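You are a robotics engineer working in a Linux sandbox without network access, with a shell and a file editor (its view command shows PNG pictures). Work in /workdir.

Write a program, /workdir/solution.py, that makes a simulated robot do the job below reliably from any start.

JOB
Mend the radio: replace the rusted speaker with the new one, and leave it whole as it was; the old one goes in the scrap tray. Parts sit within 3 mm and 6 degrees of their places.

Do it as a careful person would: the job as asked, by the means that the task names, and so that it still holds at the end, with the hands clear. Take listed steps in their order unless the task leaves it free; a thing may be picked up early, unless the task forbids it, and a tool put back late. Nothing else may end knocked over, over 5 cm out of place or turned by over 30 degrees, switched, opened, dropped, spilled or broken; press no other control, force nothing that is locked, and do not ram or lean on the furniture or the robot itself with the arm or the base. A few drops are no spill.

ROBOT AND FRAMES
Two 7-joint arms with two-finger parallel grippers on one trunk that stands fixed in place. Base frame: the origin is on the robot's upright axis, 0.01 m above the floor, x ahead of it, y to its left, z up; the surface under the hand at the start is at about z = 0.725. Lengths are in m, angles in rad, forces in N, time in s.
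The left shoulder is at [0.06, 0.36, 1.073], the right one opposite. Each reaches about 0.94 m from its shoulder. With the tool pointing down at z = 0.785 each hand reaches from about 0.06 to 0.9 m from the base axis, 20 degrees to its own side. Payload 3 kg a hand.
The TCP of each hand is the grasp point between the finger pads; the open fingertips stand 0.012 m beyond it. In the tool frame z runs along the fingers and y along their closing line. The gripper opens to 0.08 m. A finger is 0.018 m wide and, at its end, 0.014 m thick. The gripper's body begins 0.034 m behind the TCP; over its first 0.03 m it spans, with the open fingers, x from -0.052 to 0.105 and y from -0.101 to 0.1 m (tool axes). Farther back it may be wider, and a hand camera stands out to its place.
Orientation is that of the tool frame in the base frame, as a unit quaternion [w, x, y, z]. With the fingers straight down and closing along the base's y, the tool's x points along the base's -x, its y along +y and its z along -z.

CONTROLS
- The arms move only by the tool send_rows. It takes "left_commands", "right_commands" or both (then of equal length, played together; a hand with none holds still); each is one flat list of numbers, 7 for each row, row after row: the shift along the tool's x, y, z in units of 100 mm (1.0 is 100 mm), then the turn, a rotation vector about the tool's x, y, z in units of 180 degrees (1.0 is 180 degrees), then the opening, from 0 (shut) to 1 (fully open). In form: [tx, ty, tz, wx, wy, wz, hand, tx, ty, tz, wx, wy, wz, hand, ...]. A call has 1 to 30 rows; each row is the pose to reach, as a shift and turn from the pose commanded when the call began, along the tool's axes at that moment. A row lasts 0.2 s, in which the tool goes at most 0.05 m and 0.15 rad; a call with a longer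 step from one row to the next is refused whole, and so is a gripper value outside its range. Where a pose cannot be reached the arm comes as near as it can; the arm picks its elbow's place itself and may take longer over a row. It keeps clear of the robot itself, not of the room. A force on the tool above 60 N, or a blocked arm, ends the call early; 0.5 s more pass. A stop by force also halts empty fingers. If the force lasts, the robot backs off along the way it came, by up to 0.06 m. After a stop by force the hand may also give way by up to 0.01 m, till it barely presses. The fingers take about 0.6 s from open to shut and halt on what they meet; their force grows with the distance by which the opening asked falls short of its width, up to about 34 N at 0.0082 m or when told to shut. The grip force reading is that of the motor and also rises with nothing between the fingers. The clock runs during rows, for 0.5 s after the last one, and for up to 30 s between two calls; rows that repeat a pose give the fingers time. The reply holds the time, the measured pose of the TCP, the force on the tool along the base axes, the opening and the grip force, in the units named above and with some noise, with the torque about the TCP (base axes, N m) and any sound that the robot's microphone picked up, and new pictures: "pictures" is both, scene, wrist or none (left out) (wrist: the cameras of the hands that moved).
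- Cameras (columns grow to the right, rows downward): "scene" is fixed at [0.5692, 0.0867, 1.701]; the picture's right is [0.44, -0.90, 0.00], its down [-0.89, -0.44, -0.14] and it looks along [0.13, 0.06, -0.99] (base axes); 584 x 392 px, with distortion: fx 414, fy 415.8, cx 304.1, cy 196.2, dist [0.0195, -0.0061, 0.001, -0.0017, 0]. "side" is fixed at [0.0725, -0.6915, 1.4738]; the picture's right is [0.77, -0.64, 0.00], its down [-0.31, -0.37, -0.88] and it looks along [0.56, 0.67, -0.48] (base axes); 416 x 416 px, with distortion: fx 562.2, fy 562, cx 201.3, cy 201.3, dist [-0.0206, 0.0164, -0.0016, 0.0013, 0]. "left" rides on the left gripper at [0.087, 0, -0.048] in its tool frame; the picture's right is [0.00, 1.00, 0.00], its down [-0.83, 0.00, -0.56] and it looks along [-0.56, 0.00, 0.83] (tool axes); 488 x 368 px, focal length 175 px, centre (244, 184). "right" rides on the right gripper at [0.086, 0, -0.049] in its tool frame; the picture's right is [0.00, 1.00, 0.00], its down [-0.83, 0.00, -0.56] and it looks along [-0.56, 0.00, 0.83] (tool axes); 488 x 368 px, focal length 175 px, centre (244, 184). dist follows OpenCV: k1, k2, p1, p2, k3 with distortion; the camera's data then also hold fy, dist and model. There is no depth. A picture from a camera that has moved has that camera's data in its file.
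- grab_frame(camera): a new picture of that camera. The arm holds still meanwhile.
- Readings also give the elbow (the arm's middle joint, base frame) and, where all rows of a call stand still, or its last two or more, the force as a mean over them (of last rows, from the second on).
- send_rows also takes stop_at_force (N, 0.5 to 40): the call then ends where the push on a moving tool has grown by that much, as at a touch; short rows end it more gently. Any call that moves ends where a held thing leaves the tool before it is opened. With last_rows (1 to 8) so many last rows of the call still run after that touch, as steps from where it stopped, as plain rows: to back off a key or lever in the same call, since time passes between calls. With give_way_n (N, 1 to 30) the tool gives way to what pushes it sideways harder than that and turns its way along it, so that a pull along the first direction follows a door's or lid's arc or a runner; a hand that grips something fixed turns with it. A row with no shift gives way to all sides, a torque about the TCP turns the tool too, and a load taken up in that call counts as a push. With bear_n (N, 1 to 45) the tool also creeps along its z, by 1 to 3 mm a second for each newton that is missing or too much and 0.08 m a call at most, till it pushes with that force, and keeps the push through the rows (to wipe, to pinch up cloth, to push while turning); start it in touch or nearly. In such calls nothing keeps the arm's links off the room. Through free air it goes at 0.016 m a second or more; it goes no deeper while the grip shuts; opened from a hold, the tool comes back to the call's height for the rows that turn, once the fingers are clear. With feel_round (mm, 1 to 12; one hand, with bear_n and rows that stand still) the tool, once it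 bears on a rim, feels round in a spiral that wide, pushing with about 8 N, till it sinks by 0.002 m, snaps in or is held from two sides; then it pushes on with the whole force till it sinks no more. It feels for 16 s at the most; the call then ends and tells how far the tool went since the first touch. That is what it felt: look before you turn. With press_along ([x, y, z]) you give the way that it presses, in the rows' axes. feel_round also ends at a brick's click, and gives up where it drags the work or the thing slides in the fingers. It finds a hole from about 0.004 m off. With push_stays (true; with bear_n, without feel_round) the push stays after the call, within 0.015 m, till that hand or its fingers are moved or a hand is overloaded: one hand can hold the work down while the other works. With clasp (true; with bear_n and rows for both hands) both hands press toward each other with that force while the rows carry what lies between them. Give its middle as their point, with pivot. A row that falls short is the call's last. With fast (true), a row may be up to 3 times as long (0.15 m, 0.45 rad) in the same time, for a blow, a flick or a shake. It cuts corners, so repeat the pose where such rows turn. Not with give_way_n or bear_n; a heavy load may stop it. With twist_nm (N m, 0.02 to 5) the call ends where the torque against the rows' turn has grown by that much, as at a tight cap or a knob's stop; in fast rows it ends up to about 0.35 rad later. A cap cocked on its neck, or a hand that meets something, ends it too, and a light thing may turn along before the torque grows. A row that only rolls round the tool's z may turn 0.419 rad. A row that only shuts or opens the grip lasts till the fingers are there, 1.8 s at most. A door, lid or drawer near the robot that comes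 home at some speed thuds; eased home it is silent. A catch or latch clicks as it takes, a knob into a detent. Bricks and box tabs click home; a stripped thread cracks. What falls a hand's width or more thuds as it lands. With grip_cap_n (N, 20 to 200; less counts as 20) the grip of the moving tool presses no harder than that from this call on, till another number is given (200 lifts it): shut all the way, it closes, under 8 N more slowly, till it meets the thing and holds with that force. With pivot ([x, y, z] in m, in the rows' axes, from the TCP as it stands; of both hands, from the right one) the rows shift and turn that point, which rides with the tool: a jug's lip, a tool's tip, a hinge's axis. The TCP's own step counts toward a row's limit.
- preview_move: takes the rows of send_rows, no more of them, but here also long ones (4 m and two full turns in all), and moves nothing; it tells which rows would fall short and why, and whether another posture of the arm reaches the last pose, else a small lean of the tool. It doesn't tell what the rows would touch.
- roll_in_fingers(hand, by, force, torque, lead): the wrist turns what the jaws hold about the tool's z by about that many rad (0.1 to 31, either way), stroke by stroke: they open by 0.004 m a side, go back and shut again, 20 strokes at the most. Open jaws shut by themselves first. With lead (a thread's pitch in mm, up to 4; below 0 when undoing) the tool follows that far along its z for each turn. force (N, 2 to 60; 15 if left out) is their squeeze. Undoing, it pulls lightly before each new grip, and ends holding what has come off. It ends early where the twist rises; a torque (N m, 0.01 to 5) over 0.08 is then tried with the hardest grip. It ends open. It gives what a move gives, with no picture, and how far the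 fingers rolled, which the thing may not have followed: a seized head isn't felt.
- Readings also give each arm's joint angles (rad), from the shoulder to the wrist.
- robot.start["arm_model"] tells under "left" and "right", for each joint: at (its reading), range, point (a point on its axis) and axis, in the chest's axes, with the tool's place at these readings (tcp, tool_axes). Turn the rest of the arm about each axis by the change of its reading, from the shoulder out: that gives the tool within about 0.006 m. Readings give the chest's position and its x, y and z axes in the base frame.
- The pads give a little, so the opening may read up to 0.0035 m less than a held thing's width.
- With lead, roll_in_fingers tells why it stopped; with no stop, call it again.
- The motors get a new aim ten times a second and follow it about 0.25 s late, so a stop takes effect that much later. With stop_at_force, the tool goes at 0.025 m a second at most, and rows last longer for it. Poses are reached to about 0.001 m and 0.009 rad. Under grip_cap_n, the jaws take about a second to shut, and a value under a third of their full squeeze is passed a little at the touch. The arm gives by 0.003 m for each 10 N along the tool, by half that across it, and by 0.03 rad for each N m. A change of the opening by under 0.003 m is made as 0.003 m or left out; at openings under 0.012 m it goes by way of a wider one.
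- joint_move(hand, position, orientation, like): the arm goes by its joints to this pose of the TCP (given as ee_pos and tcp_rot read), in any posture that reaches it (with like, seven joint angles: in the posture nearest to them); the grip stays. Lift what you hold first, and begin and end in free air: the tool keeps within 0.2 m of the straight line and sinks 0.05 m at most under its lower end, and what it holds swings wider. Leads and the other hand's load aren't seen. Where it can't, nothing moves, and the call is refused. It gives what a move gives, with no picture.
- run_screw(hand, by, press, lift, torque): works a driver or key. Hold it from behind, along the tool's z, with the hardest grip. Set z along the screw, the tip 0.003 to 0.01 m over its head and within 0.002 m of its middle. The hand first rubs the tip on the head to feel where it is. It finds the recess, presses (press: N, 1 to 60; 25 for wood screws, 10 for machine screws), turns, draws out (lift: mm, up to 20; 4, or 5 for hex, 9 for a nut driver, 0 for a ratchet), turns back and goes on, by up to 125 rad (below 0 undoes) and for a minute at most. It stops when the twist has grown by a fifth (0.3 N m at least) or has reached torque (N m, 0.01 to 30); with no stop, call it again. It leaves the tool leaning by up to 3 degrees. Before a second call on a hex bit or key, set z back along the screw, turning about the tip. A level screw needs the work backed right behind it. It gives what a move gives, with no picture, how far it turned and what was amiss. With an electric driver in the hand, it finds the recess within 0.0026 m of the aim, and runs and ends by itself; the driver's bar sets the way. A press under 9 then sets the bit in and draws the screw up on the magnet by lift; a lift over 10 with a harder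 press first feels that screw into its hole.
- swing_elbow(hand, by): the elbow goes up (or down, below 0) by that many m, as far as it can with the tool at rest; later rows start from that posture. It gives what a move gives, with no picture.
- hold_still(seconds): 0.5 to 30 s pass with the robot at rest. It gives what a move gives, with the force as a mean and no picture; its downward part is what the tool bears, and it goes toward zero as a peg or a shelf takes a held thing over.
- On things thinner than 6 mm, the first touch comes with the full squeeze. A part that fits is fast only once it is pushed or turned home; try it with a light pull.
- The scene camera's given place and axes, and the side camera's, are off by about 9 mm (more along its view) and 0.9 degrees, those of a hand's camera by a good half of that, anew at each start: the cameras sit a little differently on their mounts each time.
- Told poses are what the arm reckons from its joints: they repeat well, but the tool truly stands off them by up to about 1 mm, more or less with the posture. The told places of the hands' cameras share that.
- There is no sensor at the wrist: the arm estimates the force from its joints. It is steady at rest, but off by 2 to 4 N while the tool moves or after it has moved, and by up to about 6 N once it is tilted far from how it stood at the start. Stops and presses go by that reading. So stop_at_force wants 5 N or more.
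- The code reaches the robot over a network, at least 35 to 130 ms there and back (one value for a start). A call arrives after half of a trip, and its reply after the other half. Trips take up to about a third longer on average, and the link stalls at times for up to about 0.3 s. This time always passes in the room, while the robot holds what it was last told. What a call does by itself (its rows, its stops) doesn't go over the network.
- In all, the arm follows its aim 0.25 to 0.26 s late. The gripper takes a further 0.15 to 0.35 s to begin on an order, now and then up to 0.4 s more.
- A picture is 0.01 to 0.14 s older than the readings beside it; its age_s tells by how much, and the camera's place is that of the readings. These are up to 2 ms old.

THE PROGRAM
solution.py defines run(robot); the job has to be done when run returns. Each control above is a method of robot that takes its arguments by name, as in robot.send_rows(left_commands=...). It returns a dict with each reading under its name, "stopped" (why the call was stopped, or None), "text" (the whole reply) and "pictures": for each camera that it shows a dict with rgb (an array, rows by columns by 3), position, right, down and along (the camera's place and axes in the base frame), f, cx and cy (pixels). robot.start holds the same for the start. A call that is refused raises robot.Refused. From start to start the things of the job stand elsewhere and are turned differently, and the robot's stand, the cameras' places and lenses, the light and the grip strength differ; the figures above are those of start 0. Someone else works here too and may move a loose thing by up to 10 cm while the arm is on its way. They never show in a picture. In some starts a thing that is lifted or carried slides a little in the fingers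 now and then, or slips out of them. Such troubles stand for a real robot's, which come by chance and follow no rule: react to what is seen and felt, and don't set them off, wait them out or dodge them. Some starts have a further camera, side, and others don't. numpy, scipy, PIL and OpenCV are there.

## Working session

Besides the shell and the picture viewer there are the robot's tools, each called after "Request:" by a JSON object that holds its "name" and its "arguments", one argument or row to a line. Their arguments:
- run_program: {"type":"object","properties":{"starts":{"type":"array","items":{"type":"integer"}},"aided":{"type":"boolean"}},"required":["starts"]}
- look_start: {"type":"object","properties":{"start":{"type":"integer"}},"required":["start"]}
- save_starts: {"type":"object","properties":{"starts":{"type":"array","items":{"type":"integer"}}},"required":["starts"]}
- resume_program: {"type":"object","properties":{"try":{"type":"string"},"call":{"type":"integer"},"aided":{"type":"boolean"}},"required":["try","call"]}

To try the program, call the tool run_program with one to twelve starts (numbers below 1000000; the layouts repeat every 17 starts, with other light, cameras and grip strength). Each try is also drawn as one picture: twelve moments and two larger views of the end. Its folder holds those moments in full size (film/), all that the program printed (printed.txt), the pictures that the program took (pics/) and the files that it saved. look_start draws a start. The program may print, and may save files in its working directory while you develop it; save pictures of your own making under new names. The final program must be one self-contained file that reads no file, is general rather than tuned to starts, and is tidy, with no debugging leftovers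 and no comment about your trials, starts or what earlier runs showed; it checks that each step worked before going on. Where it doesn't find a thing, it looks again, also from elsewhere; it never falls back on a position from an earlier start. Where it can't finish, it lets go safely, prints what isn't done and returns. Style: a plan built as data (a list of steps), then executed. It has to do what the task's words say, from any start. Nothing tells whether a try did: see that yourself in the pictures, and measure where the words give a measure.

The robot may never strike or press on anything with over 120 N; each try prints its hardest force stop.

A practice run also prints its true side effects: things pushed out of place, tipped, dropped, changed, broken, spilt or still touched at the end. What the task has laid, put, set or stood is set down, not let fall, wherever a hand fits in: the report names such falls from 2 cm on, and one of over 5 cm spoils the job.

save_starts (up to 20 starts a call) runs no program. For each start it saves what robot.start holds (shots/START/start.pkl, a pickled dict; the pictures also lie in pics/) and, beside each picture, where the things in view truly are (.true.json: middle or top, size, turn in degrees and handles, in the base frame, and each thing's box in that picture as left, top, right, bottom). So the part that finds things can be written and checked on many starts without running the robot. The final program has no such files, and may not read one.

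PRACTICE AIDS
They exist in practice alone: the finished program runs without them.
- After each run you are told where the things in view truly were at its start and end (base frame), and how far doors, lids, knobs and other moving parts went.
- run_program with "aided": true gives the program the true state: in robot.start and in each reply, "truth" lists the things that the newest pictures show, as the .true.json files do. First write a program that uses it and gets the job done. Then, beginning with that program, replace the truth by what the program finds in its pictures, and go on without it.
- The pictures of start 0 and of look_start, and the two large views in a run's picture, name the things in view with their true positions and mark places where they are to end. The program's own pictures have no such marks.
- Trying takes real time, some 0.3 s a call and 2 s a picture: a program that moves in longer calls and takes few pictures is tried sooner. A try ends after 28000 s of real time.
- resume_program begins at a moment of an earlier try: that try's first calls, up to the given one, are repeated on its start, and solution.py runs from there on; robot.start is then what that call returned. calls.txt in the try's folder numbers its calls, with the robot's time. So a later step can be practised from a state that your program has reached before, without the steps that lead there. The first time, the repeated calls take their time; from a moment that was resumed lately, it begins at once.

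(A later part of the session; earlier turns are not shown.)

```bash
cd /workdir && cat src/f_job.py; cat dev/log.py
```

```text
# ---------------------------------------------------------------- the job

NUDGES = [(0, 0), (0, 0), (1, 0), (-1, 0), (0, 1), (0, -1), (2, 0), (-2, 0),
          (1, 1), (-1, -1), (1, -1), (-1, 1)]


def tool_for(thing, grip, pose=None):
    """The tool's pose for a grip on a thing, as it lies or at another pose."""
    height = grip.floor * thing.scale + 1 + fingertip_depth(grip.lean)
    place = thing.pose if pose is None else pose
    return place @ at(0, grip.y * thing.scale, height) @ pointing_down(grip.yaw, grip.lean)


class Job(Bench):
    def __init__(self, robot):
        super().__init__(robot)
        self.places = {}
        self.grips = {}
        self.idle_push = 0
        self.misses = Counter()

    # -- choosing places and grips

    def grip_of(self, thing):
        return RADIO_GRIP if thing is self.radio else PARTS[thing.name].grip

    def obstacles(self, *left_out):
        """A map of heights that also counts unknown things and the places kept free."""
        kept = [self.things[name].moved_to(pose) for name, pose in self.places.items()
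                if self.things[name] not in left_out]
        unknown = ~self.bare & (cv2.dilate(self.relief(left_out), np.ones((7, 7))) == 0)
        return np.maximum(self.relief(self.standing(*left_out) + kept), np.float32(20 * unknown))

    def has_room(self, tool, opening, obstacles):
        points = carry(tool, hand_points(opening + 6))
        heights = obstacles[self.cells(points)]
        return not np.any((heights > 0) & (points[:, 2] < self.table + heights + 4))

    def free_places(self, thing, grips, near, ignore=(), spare=25, margin=24):
        """Poses on bare table, nearest first, at which these (arm, grip) pairs can get at a thing."""
        obstacles = self.obstacles(thing, *ignore)
        room = cv2.distanceTransform(np.uint8(obstacles == 0), cv2.DIST_L2, 5) * self.CELL
        top = cv2.fillConvexPoly(np.zeros(room.shape, np.uint8), cv2.convexHull(
            np.int32(np.transpose(self.cells(self.blobs(self.bare, 0)[0])[::-1]))), 1)
        room = np.minimum(room, cv2.distanceTransform(top, cv2.DIST_L2, 5) * self.CELL - 20)
        yaw = yaw_of(self.things['holder'].pose)
        footprint = thing.moved_to(at(yaw=yaw)).points[:, :2]
        spots = self.AREA[::2, ::2][room[::2, ::2] > margin]
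        spots = spots[room[self.cells(spots[:, None] + footprint)].min(1) > margin]
        for x, y in spots[np.argsort(norm(spots - near, axis=1))]:
            pose = at(x, y, self.table, yaw)
            tools = [(arm, tool_for(thing, grip, pose), grip.width + 16) for arm, grip in grips]
            if all(arm.spare_reach(tool) > spare and self.has_room(tool, opening, obstacles)
                   for arm, tool, opening in tools):
                yield pose

    def choose_grip(self, thing):
        """An arm and a grip for a thing that lies free: the plain grip if that can be had."""
        plain = self.grip_of(thing)
        if thing.carrier:
            return self.left, plain
        obstacles = self.obstacles(thing)
        turns = (0, -30, 30, -60, 60, -90, 90) if thing.shape.round else (0,)
        for lean, arm, turn in itertools.product((0, 10, -10, 17, -20, 23), (self.left, self.right), turns):
            grip = plain._replace(yaw=plain.yaw + turn, lean=lean)
            tool = tool_for(thing, grip)
            if arm.spare_reach(tool) > 10 and (
                    thing is self.radio or self.has_room(tool, grip.width + 14, obstacles)):
                return arm, grip
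        raise Trouble(f'no hand can get at the {thing.name}')

    def opening_for(self, thing, grip):
        width = grip.width * thing.scale
        if thing.shape.round and thing.carrier is self.radio:
            return width / 2 + LEDGE_DISTANCE * thing.scale - 14
        return width + 15

    # -- handling

    def locate(self, thing, view):
        """Updates a resting thing, and the radio if it lies in that; searches if it has gone."""
        outer = thing.carrier or thing
        if not self.track(outer, view):
            self.find(outer)
            return False
        if thing.carrier and thing.name not in self.snapped and not self.track(thing, view, 3):
            self.find(thing)
            return False
        return True

    def inspect(self, thing):
        middle = (thing.pose @ at(z=thing.shape.high[2] / 2))[:3, 3]
        if thing.carrier:
            middle = (self.radio.pose @ at(0, 5, 35))[:3, 3]
        return self.locate(thing, self.look_at(self.left, middle, 140, yaw_of(self.radio.pose), 82))

    def grasp(self, arm, thing, grip):
        """Lowers the open fingers round a thing from above it, and shuts them."""
        side = (0, 0.7, -0.7)[self.misses['grasp', thing.name] % 3]
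        goal = tool_for(thing, grip) @ at(y=side)
        depth = (thing.shape.high[2] - grip.floor) * thing.scale + 3
        arm.move(raised(goal, depth))
        arm.settle(raised(goal, depth), 0.5)
        if arm.rise(-depth, step=3, touch=7):
            if arm.pose[2, 3] > goal[2, 3] + 2.5:
                self.misses['grasp', thing.name] += 1
                raise Trouble(f'a finger met something beside the {thing.name}')
            arm.rise(0.7)
        arm.open_to(0)
        self.radio.sightings = thing.sightings = []
        if not -4 < arm.width - grip.width * thing.scale < 2.5:
            arm.open_to(self.opening_for(thing, grip))
            raise Trouble(f'the fingers missed the {thing.name}')
        x, _, z, _, pitch, _ = steps_of(inv(arm.pose) @ goal)
        return motion([x, 0, z, 0, pitch, 0]) @ inv(tool_for(thing, grip, np.eye(4)))

    def lift(self, arm):
        """Draws a held thing straight up, clear of what it lay in, and looks how it is held."""
        thing = self.held_by(arm)
        relief = cv2.dilate(self.relief(self.standing()), np.ones((5, 5))) + self.table
        arm.rise(relief[self.cells(thing.points)].max() + 18 - thing.pose[2, 3], step=5, rest=1)
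        self.track_held(arm, self.look(arm))

    def pick_up(self, thing):
        for _ in range(4):
            if thing.shape.round:
                thing.put(at(*thing.pose[:3, 3], yaw_of(self.radio.pose)), thing.carrier)
            arm, grip = self.choose_grip(thing)
            self.stand_by(self.right if arm is self.left else self.left)
            self.travel(arm, raised(tool_for(thing, grip), 70), self.opening_for(thing, grip))
            if self.locate(thing, self.look(arm)):
                thing.carrier, thing.offset = arm, self.grasp(arm, thing, grip)
                self.grips[arm] = grip
                return self.lift(arm)
        raise Trouble(f'the {thing.name} keeps moving')

    def let_go(self, arm, pose, carrier=None):
        thing = self.held_by(arm)
        thing.put(pose, carrier)
        self.radio.sightings = thing.sightings = []
        arm.open_to(max(self.opening_for(thing, self.grips[arm]), arm.width + 3))
        arm.rise(45, step=8)

    def set_down(self, thing, place):
        """Puts a held thing down on the table or the tray's floor."""
        arm = thing.carrier
        self.travel(arm, raised(place, 35) @ inv(thing.offset))
        self.track_held(arm, self.look(arm))
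        arm.move(raised(place, 25) @ inv(thing.offset))
        touched = arm.rise(-32, step=4, touch=7)
        if touched and thing.pose[2, 3] > place[2, 3] + 6:
            self.bare[self.cells(thing.points)] = False
            arm.rise(30)
            raise Trouble(f'something lies where the {thing.name} was to go')
        self.let_go(arm, level(thing.pose, place[2, 3]))

    def park(self, thing):
        """Lays a held thing on the table where the left hand can take it again."""
        arm = thing.carrier
        grips = [(arm, self.grips[arm]), (self.left, self.grip_of(thing))]
        near = self.places.get(thing.name, self.places['radio'] @ at(y=200))[:2, 3]
        place = next(itertools.chain(self.free_places(thing, grips, near),
                                     self.free_places(thing, grips, near, spare=12, margin=10)), None)
        if place is None:
            raise Trouble(f'there is no room for the {thing.name}')
        self.set_down(thing, place)
        self.locate(thing, self.look(arm))

    def lower_into(self, thing, place, entry):
        """Lowers a held thing between its guides; tells whether it got down to its place."""
        arm = thing.carrier
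        nudge = np.multiply(NUDGES[self.misses['fit', thing.name] % len(NUDGES)], 0.9)
        start = raised(place, entry + 3) @ inv(thing.offset) @ at(*nudge)
        arm.move(raised(start, 8))
        if not arm.rise(-8, step=4, touch=7):
            arm.settle(start)
            arm.rise(-entry - 9, step=2.5, touch=7)
        self.radio.sightings = []
        if thing.pose[2, 3] < place[2, 3] + 2.3:
            return True
        self.misses['fit', thing.name] += 1
        arm.rise(entry + 10, step=5)
        return False

    def bear_down(self, arm, force, until='never'):
        """Presses harder and harder with touching fingers, up to a force or a sound."""
        arm.heard, idle = '', self.idle_push
        for _ in range(12):
            if arm.push - idle > force - 2 or until in arm.heard:
                break
            arm.rise(-min(5, 0.4 * (force - arm.push + idle)), step=1.5)

    def touch_down(self, arm, goal):
        """Sets the fingertips on a surface at about the goal."""
        arm.move(raised(goal, 8))
        arm.settle(raised(goal, 8), 1)
        self.idle_push = arm.push
        if not arm.rise(-18, step=3, touch=7) or abs(arm.pose[2, 3] - goal[2, 3]) > 3.5:
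            raise Trouble('the radio is not as high as it should be there')

    def pull_off(self, thing):
        """Undoes a snap fit: one hand holds the radio down, the other pulls the part."""
        radio, hold = self.radio, PARTS[thing.name].hold
        puller, holder = (self.left, self.right)[::1 if hold.puller == 'left' else -1]
        self.inspect(radio)
        self.travel(self.left, raised(self.two_hand_tools(thing, radio.pose)[self.left], 40))
        tools = self.two_hand_tools(thing, radio.pose)
        self.travel(holder, raised(tools[holder], 40), hold.down.width * radio.scale)
        self.travel(puller, raised(tools[puller], 40), self.opening_for(thing, hold.pull))
        self.touch_down(holder, tools[holder])
        offset = self.grasp(puller, thing, hold.pull)
        self.bear_down(holder, 36)
        puller.heard, idle, start = '', puller.push, puller.pose[2, 3]
        while 'pop' not in puller.heard:
            if idle - puller.push > 45 or puller.pose[2, 3] > start + 14:
                puller.rise(start - puller.aim[2, 3], step=2)
                raise Trouble(f'the {thing.name} does not come off')
            puller.rise(1.5, step=1)
        self.snapped.remove(thing.name)
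        radio.shape = self.assembly()
        thing.carrier, thing.offset, self.grips[puller] = puller, offset, hold.pull
        holder.rise(50, step=6)
        self.stand_by(holder)
        self.lift(puller)

    def two_hand_tools(self, thing, pose):
        """Where each hand goes to pull a part off the radio at that pose."""
        hold = PARTS[thing.name].hold
        puller, holder = (self.left, self.right)[::1 if hold.puller == 'left' else -1]
        gap = (PARTS[thing.name].home[0] + hold.pull.y - hold.down.y) * (1 - thing.scale)
        return {puller: tool_for(thing, hold.pull, pose @ self.home(thing.name)),
                holder: tool_for(self.radio, hold.down, pose @ at(y=-gap))}

    def press_home(self, thing):
        """Presses a part that rests on its catch until it snaps in."""
        arm, part = self.left, PARTS[thing.name]
        y = 0 if thing.name != 'clip' else part.grip.y
        top = 1e3 - cast(np.array([0, y, 1e3]), np.array([[0, 0, -1]]), [Thing(part.shape, np.eye(4))])[0][0]
        goal = tool_for(thing, Grip(y, top, 0, -90, 0))
        self.travel(arm, raised(goal, 40), 0)
        self.touch_down(arm, goal)
        self.bear_down(arm, 48, until='snap')
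        arm.rise(50, step=6)
        self.radio.sightings = []
        if 'snap' not in arm.heard:
            raise Trouble(f'the {thing.name} does not snap in')
        self.snapped.append(thing.name)
        thing.offset = self.home(thing.name)
        self.radio.shape = self.assembly()

    # -- the steps of the plan

    def survey(self):
        """Finds the radio, the tray, the new speaker and the free parts of the table."""
        self.stand_by(self.right)
        self.look(self.left)
        self.look(self.right)
        views = [self.look_at(self.left, np.array([x, y, self.table]), 270) for x, y in LOOKOUTS]
        _, self.radio = max(map(self.spot_radio, views), key=lambda pair: pair[0])
        if not self.radio:
            raise Trouble('the radio is not to be seen')
        radio = self.radio
        self.things = {'radio': radio}
        self.measure_radio([(-70, 62), (0, 60), (0, 88)])
        self.table = radio.pose[2, 3] - 8
        self.things['holder'] = Thing(HOLDER, radio.pose, radio.scale, 'holder')
        for name, part in PARTS.items():
            self.things[name] = Thing(part.shape, self.home(name), radio.scale, name)
            self.things[name].carrier = radio
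        if not any(self.spot_tray(view) for view in views):
            raise Trouble('the scrap tray is not to be seen')
        self.things['new speaker'].put(at(*LOOKOUTS[-1], self.table))
        self.find(self.things['new speaker'])

    def choose_places(self):
        """Keeps a place for the radio where both hands reach it, and one for the battery."""
        radio, battery, speaker = (self.things[name] for name in ('radio', 'battery', 'new speaker'))
        downs = [(self.right, part.hold.down) for part in PARTS.values()
                 if part.hold and part.hold.puller == 'left']
        grips = [(self.right, PARTS['battery'].hold.pull), (self.left, PARTS['battery'].grip)]
        for ignore in ((), (speaker,)):
            self.places = {}
            spots = self.free_places(radio, downs, radio.pose[:2, 3], ignore, spare=45, margin=30)
            for place in itertools.islice(spots, 0, 40, 4):
                self.places = {'radio': place}
                beside = next(self.free_places(battery, grips, place[:2, 3], ignore), None)
                if beside is not None:
                    self.places['battery'] = beside
                    return
        raise Trouble('there is no room to work on the table')

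    def make_handy(self, name):
        """Moves a loose part that is in the way, or that the left hand can't take plainly."""
        thing = self.things[name]
        if thing.lost:
            self.find(thing)
        if not thing.carrier:
            crowded = cv2.dilate(self.obstacles(thing), np.ones((7, 7)))[self.cells(thing.points)].any()
            kept, self.places = self.places, {}
            arm, grip = self.choose_grip(thing)
            try:
                if crowded or arm is self.right or grip.lean:
                    self.pick_up(thing)
            finally:
                self.places = kept
        if thing.carrier:
            self.park(thing)

    def radio_to_work_place(self):
        radio = self.radio
        if radio.lost:
            self.find(radio)
        if not radio.carrier and max(apart(radio.pose, self.places['radio'])) > 10:
            self.pick_up(radio)
        if radio.carrier:
            self.set_down(radio, self.places['radio'])
        self.measure_radio([(-90, 60), (0, 88), (0, 50), (70, 62)])
        self.table = radio.pose[2, 3]

    def take_out(self, name):
        thing = self.things[name]
        if thing.lost:
            self.find(thing)
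        if name in self.snapped:
            self.pull_off(thing)
        elif thing.carrier is self.radio:
            self.pick_up(thing)
        if thing.carrier:
            self.park(thing)
        self.places.pop(name, None)

    def scrap(self, name):
        thing = self.things[name]
        if thing.lost:
            self.find(thing)
        if thing.carrier is not self.left:
            self.pick_up(thing)
        self.find_tray()
        place = at(*self.tray.pose[:2, 3], self.table + TRAY_FLOOR, yaw_of(thing.pose))
        self.set_down(thing, place)
        self.inspect(thing)

    def put_in(self, name):
        thing, part, radio, arm = self.things[name], PARTS[name], self.radio, self.left
        if thing.lost:
            self.find(thing)
        if thing.carrier is not arm:
            self.pick_up(thing)
        for _ in NUDGES:
            home = self.home(name)
            if part.base:
                home = at(*self.things[part.base].offset[:2, 3], home[2, 3])
            above = raised(radio.pose @ home, max(62 * radio.scale - home[2, 3], 20) + 12)
            self.travel(arm, above @ inv(thing.offset))
            view = self.look(arm)
            self.track_held(arm, view)
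            if self.locate(radio, view) and self.lower_into(thing, radio.pose @ home, part.entry * radio.scale):
                break
        else:
            raise Trouble(f'the {name} does not go in')
        self.let_go(arm, radio.pose @ home, radio)
        if not self.inspect(thing):
            raise Trouble(f'the {name} is not in its place')
        if part.hold:
            self.press_home(thing)

    def radio_to_holder(self):
        radio, arm, place = self.radio, self.left, self.things['holder'].pose
        if radio.lost:
            self.find(radio)
        if not radio.carrier:
            self.pick_up(radio)
        for _ in NUDGES:
            self.travel(arm, raised(place, 32) @ inv(radio.offset))
            self.track_held(arm, self.look(arm))
            if self.lower_into(radio, place, 14 * radio.scale):
                break
        self.let_go(arm, place)
        self.inspect(radio)

    def clear_hands(self):
        for arm in (self.right, self.left):
            self.stand_by(arm)

    def recover(self):
        """After trouble: notes what has left the fingers, and gets empty hands clear."""
        for arm in (self.left, self.right):
            thing = self.held_by(arm)
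            if thing:
                arm.open_to(0)
                if arm.width < 8:
                    thing.put(level(thing.pose, self.table))
                    thing.lost = True
            if not self.held_by(arm):
                if arm.opening == 0 and arm.width > 8:
                    arm.open_to(arm.width + 6)
                arm.rise(max(0, self.table + 120 - arm.aim[2, 3]), step=10)


STACK = ['clip', 'battery', 'chassis', 'can', 'board', 'ring']
PLAN = [
    (Job.survey,),
    (Job.choose_places,),
    (Job.make_handy, 'new speaker'),
    (Job.radio_to_work_place,),
    *[(Job.take_out, name) for name in STACK],
    (Job.scrap, 'old speaker'),
    (Job.put_in, 'new speaker'),
    *[(Job.put_in, name) for name in reversed(STACK)],
    (Job.radio_to_holder,),
    (Job.clear_hands,),
]


def describe(step):
    return ' '.join([step[0].__name__.replace('_', ' '), *step[1:]])


def attempt(job, step, tries=4):
    for _ in range(tries):
        try:
            step[0](job, *step[1:])
            return True
        except Trouble as trouble:
            print(f'{describe(step)}: {trouble}')
            job.recover()
    return False


def run(robot):
    job = Job(robot)
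    for index, step in enumerate(PLAN):
        if not attempt(job, step):
            print('Not done: ' + ', '.join(map(describe, PLAN[index:])))
            return
    print('The radio is mended.')

# ================= development instrumentation =================
import pickle as _pk, time as _tm, traceback as _tb, builtins as _bi, sys as _sys
np.set_printoptions(precision=2,suppress=True,linewidth=200)
_S=dict(job=None,n=0,calls=0,truth={},t=0,depth=0,short=[])
_LOG=open('log.txt','w')
def _p(*a): _bi.print('%4d %s'%(_S['calls'],' '*_S['depth']),*a,file=_LOG,flush=True)
def print(*a): _p('!!',*a); _bi.print('[%d]'%_S['calls'],*[str(x)[:150] for x in a])
def _f(p): s=steps_of(p); return '(%.1f %.1f %.1f y%.1f t%.1f)'%(*s[:3],yaw_of(p),min(tilt_of(p),180-tilt_of(p)))
_TN={'radio':'radio housing','clip':'belt clip','battery':'flat battery pack','chassis':'radio chassis','can':'shield can','board':'circuit board','ring':'retainer','old speaker':'d speaker','new speaker':'new speaker','tray':'scrap tray'}
def _true(thing,pose=None):
    t=[v for k,v in _S['truth'].items() if k.endswith(_TN.get(thing.name,'?'))]
    if not t: return ''
    t=t[0]; pose=thing.pose if pose is None else pose; sh=HOUSING if thing.name=='radio' else thing.shape
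    c=carry(pose,((sh.low+sh.high)/2*thing.scale)[None])[0]
    return 'TRUE d%s yaw%+.1f tilt %s'%((c-np.array(t['centre'])*1000).round(1),0 if sh.round else wrap(yaw_of(pose)-t.get('yaw',0)-90,180),t.get('tilt'))
class _Robot:
    def __init__(s,r): s.r=r; s.start=r.start; s.Refused=r.Refused
    def __getattr__(s,k):
        def f(**kw):
            rep=getattr(s.r,k)(**kw); _S['calls']+=1
            if k=='grab_frame':
                _S['pic']=rep['pictures'][kw['camera']]; tr=rep.get('truth') or []
                _S['truth']={t['name']:t for t in (tr.get('things') if isinstance(tr,dict) else tr) if 'centre' in t}
            else:
                _S['t']=rep.get('time',_S['t'])
                ex=[l for l in rep['text'].split('\n') if not l.startswith(('time','left_','right_','chest','left joints','right joints','stops so far')) and 'as much as was asked;' not in l]
                if ex: _p('   text:',ex)
            return rep
        return f
def _wrap(cls,name,after=None,before=None):
    f=getattr(cls,name)
    def g(self,*a,**k):
        ctx=before(self,*a,**k) if before else None
        _S['depth']+=1
        try: r=f(self,*a,**k)
        finally: _S['depth']-=1
        if after: after(self,r,ctx,*a,**k)
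        return r
    g.__name__=name; setattr(cls,name,g)
def _state(job):
    key=lambda c:None if c is None else getattr(c,'side',None) or c.name
    return dict(table=job.table,bare=np.packbits(job.bare),snapped=list(job.snapped),places=dict(job.places),grips={a.side:tuple(g) for a,g in job.grips.items()},
      things={n:dict(solids=[tuple(s) for s in t.shape.solids],offset=t.offset,pose=t.pose,scale=t.scale,carrier=key(t.carrier),lost=t.lost) for n,t in job.things.items()},
      arms={a.side:dict(pose=a.pose,aim=a.aim,width=a.width,opening=a.opening,lens=a.lens and dict(vars(a.lens))) for a in (job.left,job.right)})
def _look(job,view,ctx,arm):
    _S['n']+=1; view.n=_S['n']; pic={k:v for k,v in _S['pic'].items()}
    pic['rgb']=cv2.imencode('.png',pic['rgb'])[1]
    _pk.dump(dict(pic=pic,side=arm.side,truth=_S['truth'],state=_state(job),call=_S['calls']),open('v%03d.pkl'%view.n,'wb'))
_wrap(Bench,'look',_look)
_refine=refine
def refine(*a,**k):
    r=_refine(*a,**k); _S.setdefault('m',[]).append(r); return r
def _q(): m=_S.pop('m',[]); return ' '.join('e%.2f c%.2f'%(r.edges,r.colours) for r in m[-2:])
def _b(job,thing,*a,**k): _S['m']=[]; return thing.pose
def _single(p0):
    m=_S.get('m'); return steps_of(inv(p0)@m[0].pose)[[0,1,2,5]] if m else ''
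_wrap(Bench,'track',lambda job,r,p0,thing,view,*a,**k:_p('track v%d'%view.n,thing.name,r,_f(thing.pose),'single',_single(p0),'joint',steps_of(inv(p0)@thing.pose)[[0,1,5]],_q(),_true(thing)),_b)
def _bh(job,arm,view): _S['m']=[]; _S['v']=view.n; return job.held_by(arm).offset
_wrap(Bench,'track_held',lambda job,r,o,arm,view:_p('held v%d'%view.n,job.held_by(arm).name,'wide',steps_of(inv(view.tool)@_S['m'][0].pose@inv(o)),'used',steps_of(job.held_by(arm).offset@inv(o)),_q(),_true(job.held_by(arm))),_bh)
_wrap(Bench,'find',lambda job,r,c,thing:_p('found',thing.name,_f(thing.pose),' '.join('e%.2f c%.2f'%(r.edges,r.colours) for r in _S['m'][-8:]),_true(thing)),_b)
_wrap(Bench,'spot_radio',lambda job,r,c,view:_p('spot_radio v%d'%view.n,'%.2f'%r[0],r[1] and (_f(r[1].pose),r[1].scale)))
_wrap(Bench,'spot_tray',lambda job,r,c,view:_p('spot_tray v%d'%view.n,r and (_f(job.tray.pose),job.tray.shape.high,_true(job.tray))))
_wrap(Bench,'measure_lens',lambda job,r,c,arm,pic:_p('lens',arm.side,steps_of(arm.lens.error),arm.lens.white))
_wrap(Bench,'measure_radio',lambda job,r,c,*a:_p('radio',_f(job.radio.pose),'s %.4f'%job.radio.scale,'lens',steps_of(job.left.lens.error),_true(job.radio)))
_wrap(Arm,'settle',lambda arm,r,c,goal,*a,**k:_p('settle',arm.side,_S['calls']-c,steps_of(inv(arm.pose)@goal),'aim',steps_of(inv(arm.pose)@arm.aim),'spare %.0f'%arm.spare_reach(goal)),lambda *a,**k:_S['calls'])
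_wrap(Job,'grasp',lambda job,r,c,arm,thing,grip,*a,**k:_p('grasp',thing.name,arm.side,tuple(grip),'dw %.1f'%(arm.width-grip.width*thing.scale),'off',steps_of(inv(arm.pose)@tool_for(thing,grip))[:3]))
_wrap(Job,'let_go',before=lambda job,arm,pose,*a,**k:_p('let_go',job.held_by(arm).name,_f(pose),'held at',steps_of(inv(pose)@job.held_by(arm).pose),'push %.1f'%arm.push))
_wrap(Job,'lower_into',lambda job,r,c,thing,place,*a,**k:(_p if r else print)('lower_into',thing.name,r,'touch at',steps_of(inv(place)@_S['touch']@thing.offset)))
_wrap(Arm,'send',lambda arm,r,c,poses,touch:_S.update(touch=arm.pose) if touch else _S.update(least=min(_S.get('least',0),arm.push)))
_wrap(Job,'touch_down',lambda job,r,c,arm,goal,*a,**k:_p('touch_down',arm.side,'dz %.1f'%(arm.pose[2,3]-goal[2,3]+1)))
_wrap(Job,'bear_down',lambda job,r,c,arm,*a,**k:_p('bear_down',arm.side,'%.1f'%arm.push,arm.heard))
_wrap(Job,'pull_off',lambda job,r,c,thing:_p('POP',thing.name,'%.1f'%_S['least']),lambda *a:_S.update(least=0))
_attempt=attempt
def attempt(job,step,*a,**k):
    _S['job']=job; _p('== STEP',describe(step),'t=%.0f'%_S['t'],'real %.0f'%(_tm.time()-_S['t0']),'cpu %.0f'%_tm.process_time())
    _pk.dump(_state(job),open('s%03d.pkl'%_S['calls'],'wb'))
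    return _attempt(job,step,*a,**k)
_run=run
def run(robot):
    _S['t0']=_tm.time()
    try: _run(_Robot(robot))
    except Exception: _p(_tb.format_exc()); _bi.print(_tb.format_exc()[-700:])
    _bi.print('calls',_S['calls'],'pics',_S['n'],'sim %.0f real %.0f'%(_S['t'],_tm.time()-_S['t0']))
```

```bash
cd /workdir && ls runs | tail -5; ls runs/023* | grep -v '^v0' | tr '\n' ' '; cat tools.py dev/vis.py; cat dev/dims.py; cat dev/f2.py
```

```text
018_start5
019_start5
020_start5
021_start5
023_start5
calls.txt film film.png log.txt pics printed.txt s000.pkl s017.pkl s040.pkl s076.pkl s106.pkl s145.pkl s164.pkl s180.pkl s199.pkl s218.pkl s244.pkl s266.pkl s292.pkl solution.py import pickle, json, numpy as np, cv2, glob
def start(n): return pickle.load(open(f'/workdir/shots/{n}/start.pkl','rb'))
def truth(n):
    out={}
    for f in glob.glob(f'/workdir/shots/{n}/pics/*.true.json'):
        for t in json.load(open(f))['things']:
            if 'centre' in t: out[t['name']]=t
    return out
def save(p,rgb): cv2.imwrite(p,cv2.cvtColor(np.ascontiguousarray(rgb),cv2.COLOR_RGB2BGR))
def load(p): return cv2.cvtColor(cv2.imread(p),cv2.COLOR_BGR2RGB)
def up(im,k): return cv2.resize(im,None,fx=k,fy=k,interpolation=cv2.INTER_CUBIC)
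def grid(ims,cols):
    h=max(i.shape[0] for i in ims); w=max(i.shape[1] for i in ims)
    rows=(len(ims)+cols-1)//cols
    G=np.zeros((rows*h,cols*w,3),np.uint8)
    for k,i in enumerate(ims):
        r,c=divmod(k,cols); G[r*h:r*h+i.shape[0],c*w:c*w+i.shape[1]]=i
    return G
def pk(run,name):
    d=sorted(glob.glob(f'/workdir/runs/{run:03d}_*'))[0]
    return pickle.load(open(f'{d}/{name}.pkl','rb'))
def flip(im): return np.ascontiguousarray(im[::-1,::-1])
def proj(pic,P):
    P=np.asarray(P,float)-pic['position']
    z=P@pic['along']; x=P@pic['right']/z; y=P@pic['down']/z
    if 'dist' in pic:
        k1,k2,p1,p2,k3=pic['dist']; r2=x*x+y*y; g=1+k1*r2+k2*r2*r2+k3*r2**3
        x,y=x*g+2*p1*x*y+p2*(r2+2*x*x),y*g+p1*(r2+2*y*y)+2*p2*x*y
    return np.stack([pic['cx']+pic['f']*x,pic['cy']+pic.get('fy',pic['f'])*y],-1)
def rz(a): return np.array([[np.cos(a),-np.sin(a),0],[np.sin(a),np.cos(a),0],[0,0,1]])
import sys; sys.path.insert(0,'/workdir')
from tools import *
for f in ('a_geom','b_shapes','c_vision'): exec(open(f'/workdir/src/{f}.py').read())
np.set_printoptions(precision=2,suppress=True,linewidth=170)
def overlay(view,items,k=3,crop=True,gamma=0.75,pad=12):
    """items: (to_camera, outline)"""
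    im=(255*np.clip(view.rgb/230.,0,1)**gamma).astype(np.uint8); im=up(im,k); allp=[]
    for fr,e in items:
        if not len(e.points): continue
        px,n=view.trace(fr,e); gap,cl=view.nearest_edges(px,n,2); allp.append(px[view.inside(px)])
        for p,g,c,w in zip(px,gap,cl,e.weights):
            col=(255,0,255) if c<0.3 else (0,255,0) if abs(g)<0.4 else (255,255,0) if abs(g)<0.9 else (255,0,0)
            q=((p+0.5)*k-0.5)*16
            if np.abs(q).max()<1e6: cv2.circle(im,(int(q[0]),int(q[1])),22 if w==1 else 14,col,-1,cv2.LINE_AA,4)
    if crop and allp and len(np.concatenate(allp)):
        a=np.concatenate(allp); lo=np.maximum(a.min(0)-pad,0)*k; hi=(a.max(0)+pad)*k
        im=im[int(lo[1]):int(hi[1]),int(lo[0]):int(hi[0])]
    return flip(im)
def pack(ims,W=1500):
    rows=[];cur=[];w=0
    for i in ims:
        if w+i.shape[1]>W and cur: rows.append(cur);cur=[];w=0
        cur.append(i);w+=i.shape[1]+4
    rows.append(cur)
    H=sum(max(i.shape[0] for i in r)+4 for r in rows); Wm=max(sum(i.shape[1]+4 for i in r) for r in rows)
    G=np.zeros((H,Wm,3),np.uint8);y=0
    for r in rows:
        x=0
        for i in r: G[y:y+i.shape[0],x:x+i.shape[1]]=i; x+=i.shape[1]+4
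        y+=max(i.shape[0] for i in r)+4
    return G
def oldview(run,name,mount=np.eye(4)):
    p=pk(run,name); v=View(p,(190,205,185)); v.camera=v.told@mount
    v.tool=np.eye(4); v.tool[:3,:3]=p['R']; v.tool[:3,3]=p['tcp']*1000; v.width=p['width']*1000
    v.hands=[Thing(FINGER,v.tool@at(yaw=a)@at(y=v.width/2)) for a in (0,180)]
    v.truth={t['name']:t for t in p['truth'] if 'centre' in t}; v.name=f'{run}{name}'
    return v
from vis import *
import inspect,re
D0=dict(hx=32.1,hy=71.6,hi=29.7,hj=69.3,hz=39,hb=0.6,kx=32.1,k0=71.6,k1=91,kz=52,kb=2.5,px=6,p0=76,p1=85,pz=59,
 ax=18,az=26,ar=7,a1=178,bx=35,b0=-1,b1=29,bl=22.5,bh=33,bb=0.8,dx=18,d0=17,d1=52,dz=7,l0=-56,l1=-16,ll=24,lh=33,
 cx=13.1,c0=-21,c1=71.5,c2=91,cz=3,cZ=12.3,cb=0.6,cX=13.1,cB=0.8,
 tx=28.65,ty=43.5,tz=17.3,tb=1.5,
 sx=29,sy=68.5,sz=3,sb=0.5,sX=14.2,s0=20,s1=59,sZ=19.8,sB=1.5,
 nx=14,ny=17.5,nz=11,nb=0.3,
 gx=28.5,gy=60,gX=20.5,gY=68,gz=2,gb=0.3,ux=11,uy=13.8,uz=11,ub=1,
 rr=20.5,rz=3,rR=14.9,rZ=10,ri=11.5,
 vr=20.5,vz=4,vR=10.75,vZ=13,vb=0.5,
 ox=45,o0=-105,o1=105,oz=8,oa=33,ob=44,oy=47,oh=15,oe=24,of=-83,og=-72.5,oi=92,oj=103,ok=9)
def shapes(D):
    globals().update({'_'+k:v for k,v in D.items()})
    S={}
    S['housing']=[box(_hx,_hy,(0,3),'black',_hb),box((-_hx,-_hi),(-_hy,_k0+3),(0,_hz),'black',_hb),box((_hi,_hx),(-_hy,_k0+3),(0,_hz),'black',_hb),
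      box(_hx,(-_hy,-_hj),(0,_hz),'black',_hb),box(_hx,(_hj,_hy),(0,_hz),'black',_hb),box(_kx,(_k0,_k1),(0,_kz),'black',_kb),
      box(_px,(_p0,_p1),(_kz,_pz),'black',.6),box((_ax-_ar,_ax+_ar),(_k1+12,_a1),(_az-_ar,_az+_ar),'black',_ar-.1),
      box((-_bx,-_hx+.5),(_b0,_b1),(_bl,_bh),'orange',_bb),box(_dx,(_d0,_d1),(_dz-2,_dz),'silver'),box((-_hx-.1,-_hx),(_l0,_l1),(_ll,_lh),'silver')]
    S['housing'][0]=box(_hi+1,_hj+1,(0.5,3),'black'); del S['housing'][4]
    S['clip']=[box(_cx,(_c0,_c1),(0,_cz),'orange',_cb),box(_cX,(_c1,_c2),(0,_cZ),'orange',_cB)]
    S['battery']=[box(_tx,_ty,(0,_tz),'grey',_tb)]
    S['chassis']=[box(_sx,_sy,(0,_sz),'silver',_sb),box(_sX,(_s0,_s1),(1,_sZ),'silver',_sB)]
    S['can']=[box(_nx,_ny,(0,_nz),'brass',_nb)]
    S['board']=[box(_gx,_gy,(0,_gz),'green',_gb),box(_gX,_gY,(0,_gz),'green',_gb),box(_ux,_uy,(1,_uz),'grey',_ub)]
    S['ring']=[drum(_rr,(0,_rz),'silver',.3),drum(_rR,(_rz,_rZ),'silver',.3),drum(_ri,(_rZ-1,_rZ+.05),'any')]
    for n,c in (('new','silver'),('old','rust')): S[n]=[drum(_vr,(0,_vz),c,_vb),drum(_vR,(_vz,_vZ),c,_vb)]
    S['holder']=[box(_ox,(_o0,_o1),(-_oz,0),'blue',1),box((-_ob,-_oa),_oy,(0,_oh),'blue',1),box((_oa,_ob),_oy,(0,_oh),'blue',1),box(_oe,(_of,_og),(0,_ok),'blue',1),box(_oe,(_oi,_oj),(0,_ok),'blue',1)]
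    return S
src=open('/workdir/src/c_vision.py').read()
s=src[src.index('def outline'):]; s=s[:s.index('\n\n\n')].replace('def outline','def outline2')
s=re.sub(r'return (Outline.*)',r'return \1, keep, bulge-outward',s); exec(s)
def bundle(groups,D,mounts,fixed=(),iters=(4,3,2,2,1.5,1.5),prior={},viewsig=0.25,mountsig=[5,5,5,1,1,1],verbose=True):
    """groups: dict(views, things={key:[shape name,pose,parent key or None,spread6]}, scale); view.mk = mount key"""
    D=dict(D); Dp=dict(D); keys=[k for k in D if k not in fixed]
    Dp.update({k:v[0] for k,v in prior.items()})
    for g in groups:
        for v in g['views']: v.off=getattr(v,'off',np.zeros(3))
    for reach in iters:
        S=shapes(D); SH={n:Shape(*s) for n,s in S.items()}
        own={n:np.concatenate([[i]*len(Shape(s).corner) for i,s in enumerate(ss)]).astype(int) for n,ss in S.items()}
        arr=lambda ss:(np.array([s.low for s in ss]),np.array([s.high for s in ss]),np.array([s.bevel for s in ss]))
        dS={n:{} for n in S}
        for k in keys:
            S2=shapes({**D,k:D[k]+0.01})
            for n in S:
                d=[(b-a)*100 for a,b in zip(arr(S[n]),arr(S2[n]))]
                if any(np.abs(x).max()>1e-6 for x in d): dS[n][k]=d
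        col={k:i for i,k in enumerate(keys)}; sig=[prior[k][1] if k in prior else (0.4 if k[1] in 'bB' and k[0]!='o' else 2.) for k in keys]; cur=[D[k]-Dp[k] for k in keys]
        def alloc(key,s,c=None):
            if key not in col: col[key]=len(sig); sig.extend(np.maximum(s,1e-4)); cur.extend(np.zeros(len(s)) if c is None else c)
            return col[key]
        blocks=[]; shown=[]
        for gi,g in enumerate(groups):
            T=g['things']; sc=g['scale'][0] if 'scale' in g else 1.
            def world(k,pert=None,d=None):
                n,p,par,sp=T[k]
                if pert==k: p=p@motion(d)
                if par: p=p.copy(); p[:3,3]*=sc
                return world(par,pert,d)@p if par else p
            TH={k:Thing(SH[T[k][0]],world(k),sc) for k in T}
            for v in g['views']:
                v.camera=at(*v.off)@v.told@mounts[v.mk]; v.items=[]
                for k,t in TH.items():
                    if k in g.get('skip',()): continue
                    e,keep,bv=outline2(t,v.eye,[o for o in TH.values() if o is not t]+v.hands)
                    if len(e.points)<3: continue
                    fr=inv(v.camera)@t.frame; px,nr=v.trace(fr,e); gap,cl=v.nearest_edges(px,nr,reach); w=cl*e.weights
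                    v.items.append((fr,e))
                    J={}
                    dv=lambda f2,P=e.points:((v.pixels(carry(f2,P))-px)*nr).sum(1)*100
                    E=np.eye(6)*0.01; Sc=np.diag([sc]*3+[1])
                    c=alloc(('m',v.mk),mountsig)
                    for j in range(6): J[c+j]=dv(inv(motion(E[j]))@fr)
                    c=alloc(('v',id(v)),[viewsig/6]*3,v.off)
                    for j in range(3): J[c+j]=dv(inv(motion(E[j])@v.camera)@t.frame)
                    kk=k
                    while kk:
                        c=alloc(('t',id(T[kk])),T[kk][3])
                        for j in range(6):
                            if T[kk][3][j]: J[c+j]=dv(inv(v.camera)@world(k,kk,E[j])@Sc)
                        root=kk; kk=T[kk][2]
                    if 'scale' in g:
                        c=alloc(('s',id(g['scale'])),[g['scale'][1]]); R=world(root)
                        J[c]=dv(inv(v.camera)@R@np.diag([1+1e-4/sc]*3+[1])@inv(R)@t.frame)*100
                    n=T[k][0]; sh=SH[n]; o=own[n][keep]; rnd=np.array([s.round for s in S[n]])[o]
                    for key,(dl,dh,db) in dS[n].items():
                        dP=db[o,None]*bv[keep]
                        for j,N in enumerate((sh.face_a[keep],sh.face_b[keep])):
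                            lin=np.abs(N)*np.where(N>0,dh[o],dl[o])
                            dP=dP+(np.where(rnd[:,None],N*dh[o,:1],lin) if j==0 else lin)
                        J[col[key]]=dv(fr,e.points+0.01*dP)
                    blocks.append((np.array(list(J)),np.array(list(J.values())).T,gap,w))
        sig=np.array(sig);cur=np.array(cur);x=np.zeros(len(sig))
        for _ in range(3):
            H=np.diag(1/sig**2); b=-cur/sig**2; tot=[0,0]
            for c,J,gap,w in blocks:
                r=gap-J@x[c]; tr=w/(1+(r/(0.5*reach))**2)**2
                H[np.ix_(c,c)]+=J.T*tr@J; b[c]+=J.T@(tr*gap); tot[0]+=tr@r**2; tot[1]+=tr.sum()
            x=np.linalg.solve(H,b)
        if verbose: print('reach',reach,'rms %.3f'%np.sqrt(tot[0]/tot[1]),'n %.0f'%tot[1])
        for k in keys: D[k]+=x[col[k]]
        for k in keys:
            if k[1] in 'bB' and k[0]!='o': D[k]=max(D[k],0)
        done=set()
        for g in groups:
            for k,t in g['things'].items():
                if ('t',id(t)) in col and id(t) not in done: c=col['t',id(t)]; t[1]=t[1]@motion(x[c:c+6]); done.add(id(t))
            if 'scale' in g and id(g['scale']) not in done and ('s',id(g['scale'])) in col: g['scale'][0]+=x[col['s',id(g['scale'])]]; done.add(id(g['scale']))
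            for v in g['views']:
                if ('v',id(v)) in col and id(v) not in done: c=col['v',id(v)]; v.off=v.off+x[c:c+3]; done.add(id(v))
        for m in mounts:
            if ('m',m) in col: c=col['m',m]; mounts[m]=mounts[m]@motion(x[c:c+6])
    sd=np.sqrt(np.diag(inv(H)))
    if verbose: print('  '.join('%s=%.2f(%.2f)'%(k,D[k],sd[col[k]]) for k in keys if sd[col[k]]<0.95*sig[col[k]]))
    return D
from dims import *
FL=[3,3,1,0,0,2]; IN=[.5,.5,.3,0,0,.3]; RO=[1,1,.3,0,0,0]
def hs(x,y,yaw=-2.5,z=732.6): return ['housing',at(x,y,z,yaw),None,FL]
P=dict(clip=lambda:['clip',at(z=52),'h',IN],battery=lambda:['battery',at(y=-24.7,z=34.7),'h',IN],chassis=lambda:['chassis',at(z=31.7),'h',IN],
 can=lambda:['can',at(z=19),'h',IN],board=lambda:['board',at(z=17),'h',IN],ring=lambda:['ring',at(y=-31,z=7),'h',RO],old=lambda:['old',at(y=-31,z=3),'h',RO])
def G(run,names,h,*parts,**extra):
    return dict(views=[oldview(run,n) for n in names.split()],things={**({'h':h} if h else {}),**{p:P[p]() for p in parts},**extra})
holder=['holder',at(783,222.6,740.7,-2.9),None,FL]
T=lambda n,x,y,yaw=-2.5,z=732.6:[n,at(x,y,z,yaw),None,FL if n not in('ring','old','new') else [3,3,1,0,0,0]]
new=T('new',680,-20); can=T('can',597,384); old=T('old',608,453); ring=T('ring',695,449,z=736.6); ch=T('chassis',626,604,-3); bt=T('battery',597,-33,-3); cl=T('clip',780.5,513); bd=T('board',724,719)
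groups=[G(3,'v0 v1 v2 v3 v4 v5 v6 v7',hs(783,222.6,-2.9,740.7),'clip','battery','chassis',holder=holder),
 G(4,'B0 B1 B2',None,holder=holder),
 G(10,'A0 A1 A2',hs(633,149,-3),'battery','chassis'),G(12,'B0 B1 B2',hs(635,149,-3),'chassis'),
 G(14,'C0 C1 C2',hs(635.5,151),'can','board'),G(16,'D0 D1 D2',hs(635.5,151.5),'board'),G(16,'E0 E1 E2',hs(635.5,151.8),'ring','old'),
 G(21,'H0 H1 H2',hs(636.3,149.8),new=new,bt=bt,holder=holder),G(21,'I0 I1 I2 J0 J1 J2',None,can=can,old=old,ring=ring,ch=ch),G(21,'K0 K1 K2',None,new=new,bt=bt),
 G(10,'clip_parked',None,cl=cl),G(16,'pcb_parked',None,bd=bd),G(14,'chas_parked',None,ch=ch),G(16,'can_parked',None,can=can)]
for g in groups:
    for v in g['views']: v.mk='L'
mounts={'L':motion([0.37,3.48,5.65,.14,0.01,-.07])}
D0.update(hx=31.7,kx=31.7,k0=69.7,kb=3,ax=18.3,az=27,ar=6.1,bx=34.5,b0=0,b1=30,bl=24.5,bh=34.2,dx=19.9,d0=18.8,d1=56,dz=8.6,l0=-57.9,l1=-15.9,ll=22,lh=32.5,c0=-20.5,c1=70.8,tb=2.5,s1=57,ny=17,gX=22.3,gy=60.8,oy=50.3,o0=-107.4,o1=107.4,ok=6.4,oe=25.3,of=-84.5,oj=104.7,vR=11.1)
D=bundle(groups,D0,mounts,fixed=('sz','rz','vz','oz'),iters=(3,2,2,2,1.5,1.5,1.5),prior=dict(c2=(91,.05),tz=(17.3,.1),tb=(2.5,1)),mountsig=[.02,.02,.02,1,1,1])
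print(steps_of(mounts['L']))
for g in groups:
    print({k:np.round(steps_of(t[1])[[0,1,2,5]],2).tolist() for k,t in g['things'].items()}, np.abs([v.off for v in g['views']]).max())
pickle.dump((D,mounts),open('tmp/D.pkl','wb'))
V=lambda g,i:groups[g]['views'][i]
save('tmp/a.png',pack([overlay(v,v.items,2) for v in [V(2,2),V(3,1),V(4,2),V(5,1),V(2,0),V(3,0),V(5,0),V(6,0)]]))
save('tmp/b.png',pack([overlay(v,v.items,2) for v in [V(8,0),V(8,2),V(9,2),V(10,0),V(11,0),V(12,0),V(13,0)]]))
```

View /workdir/start0/pics/000_scene.png

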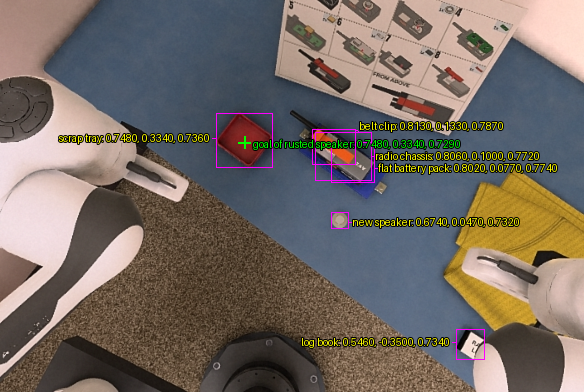

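View /workdir/runs/023_start5/film.png

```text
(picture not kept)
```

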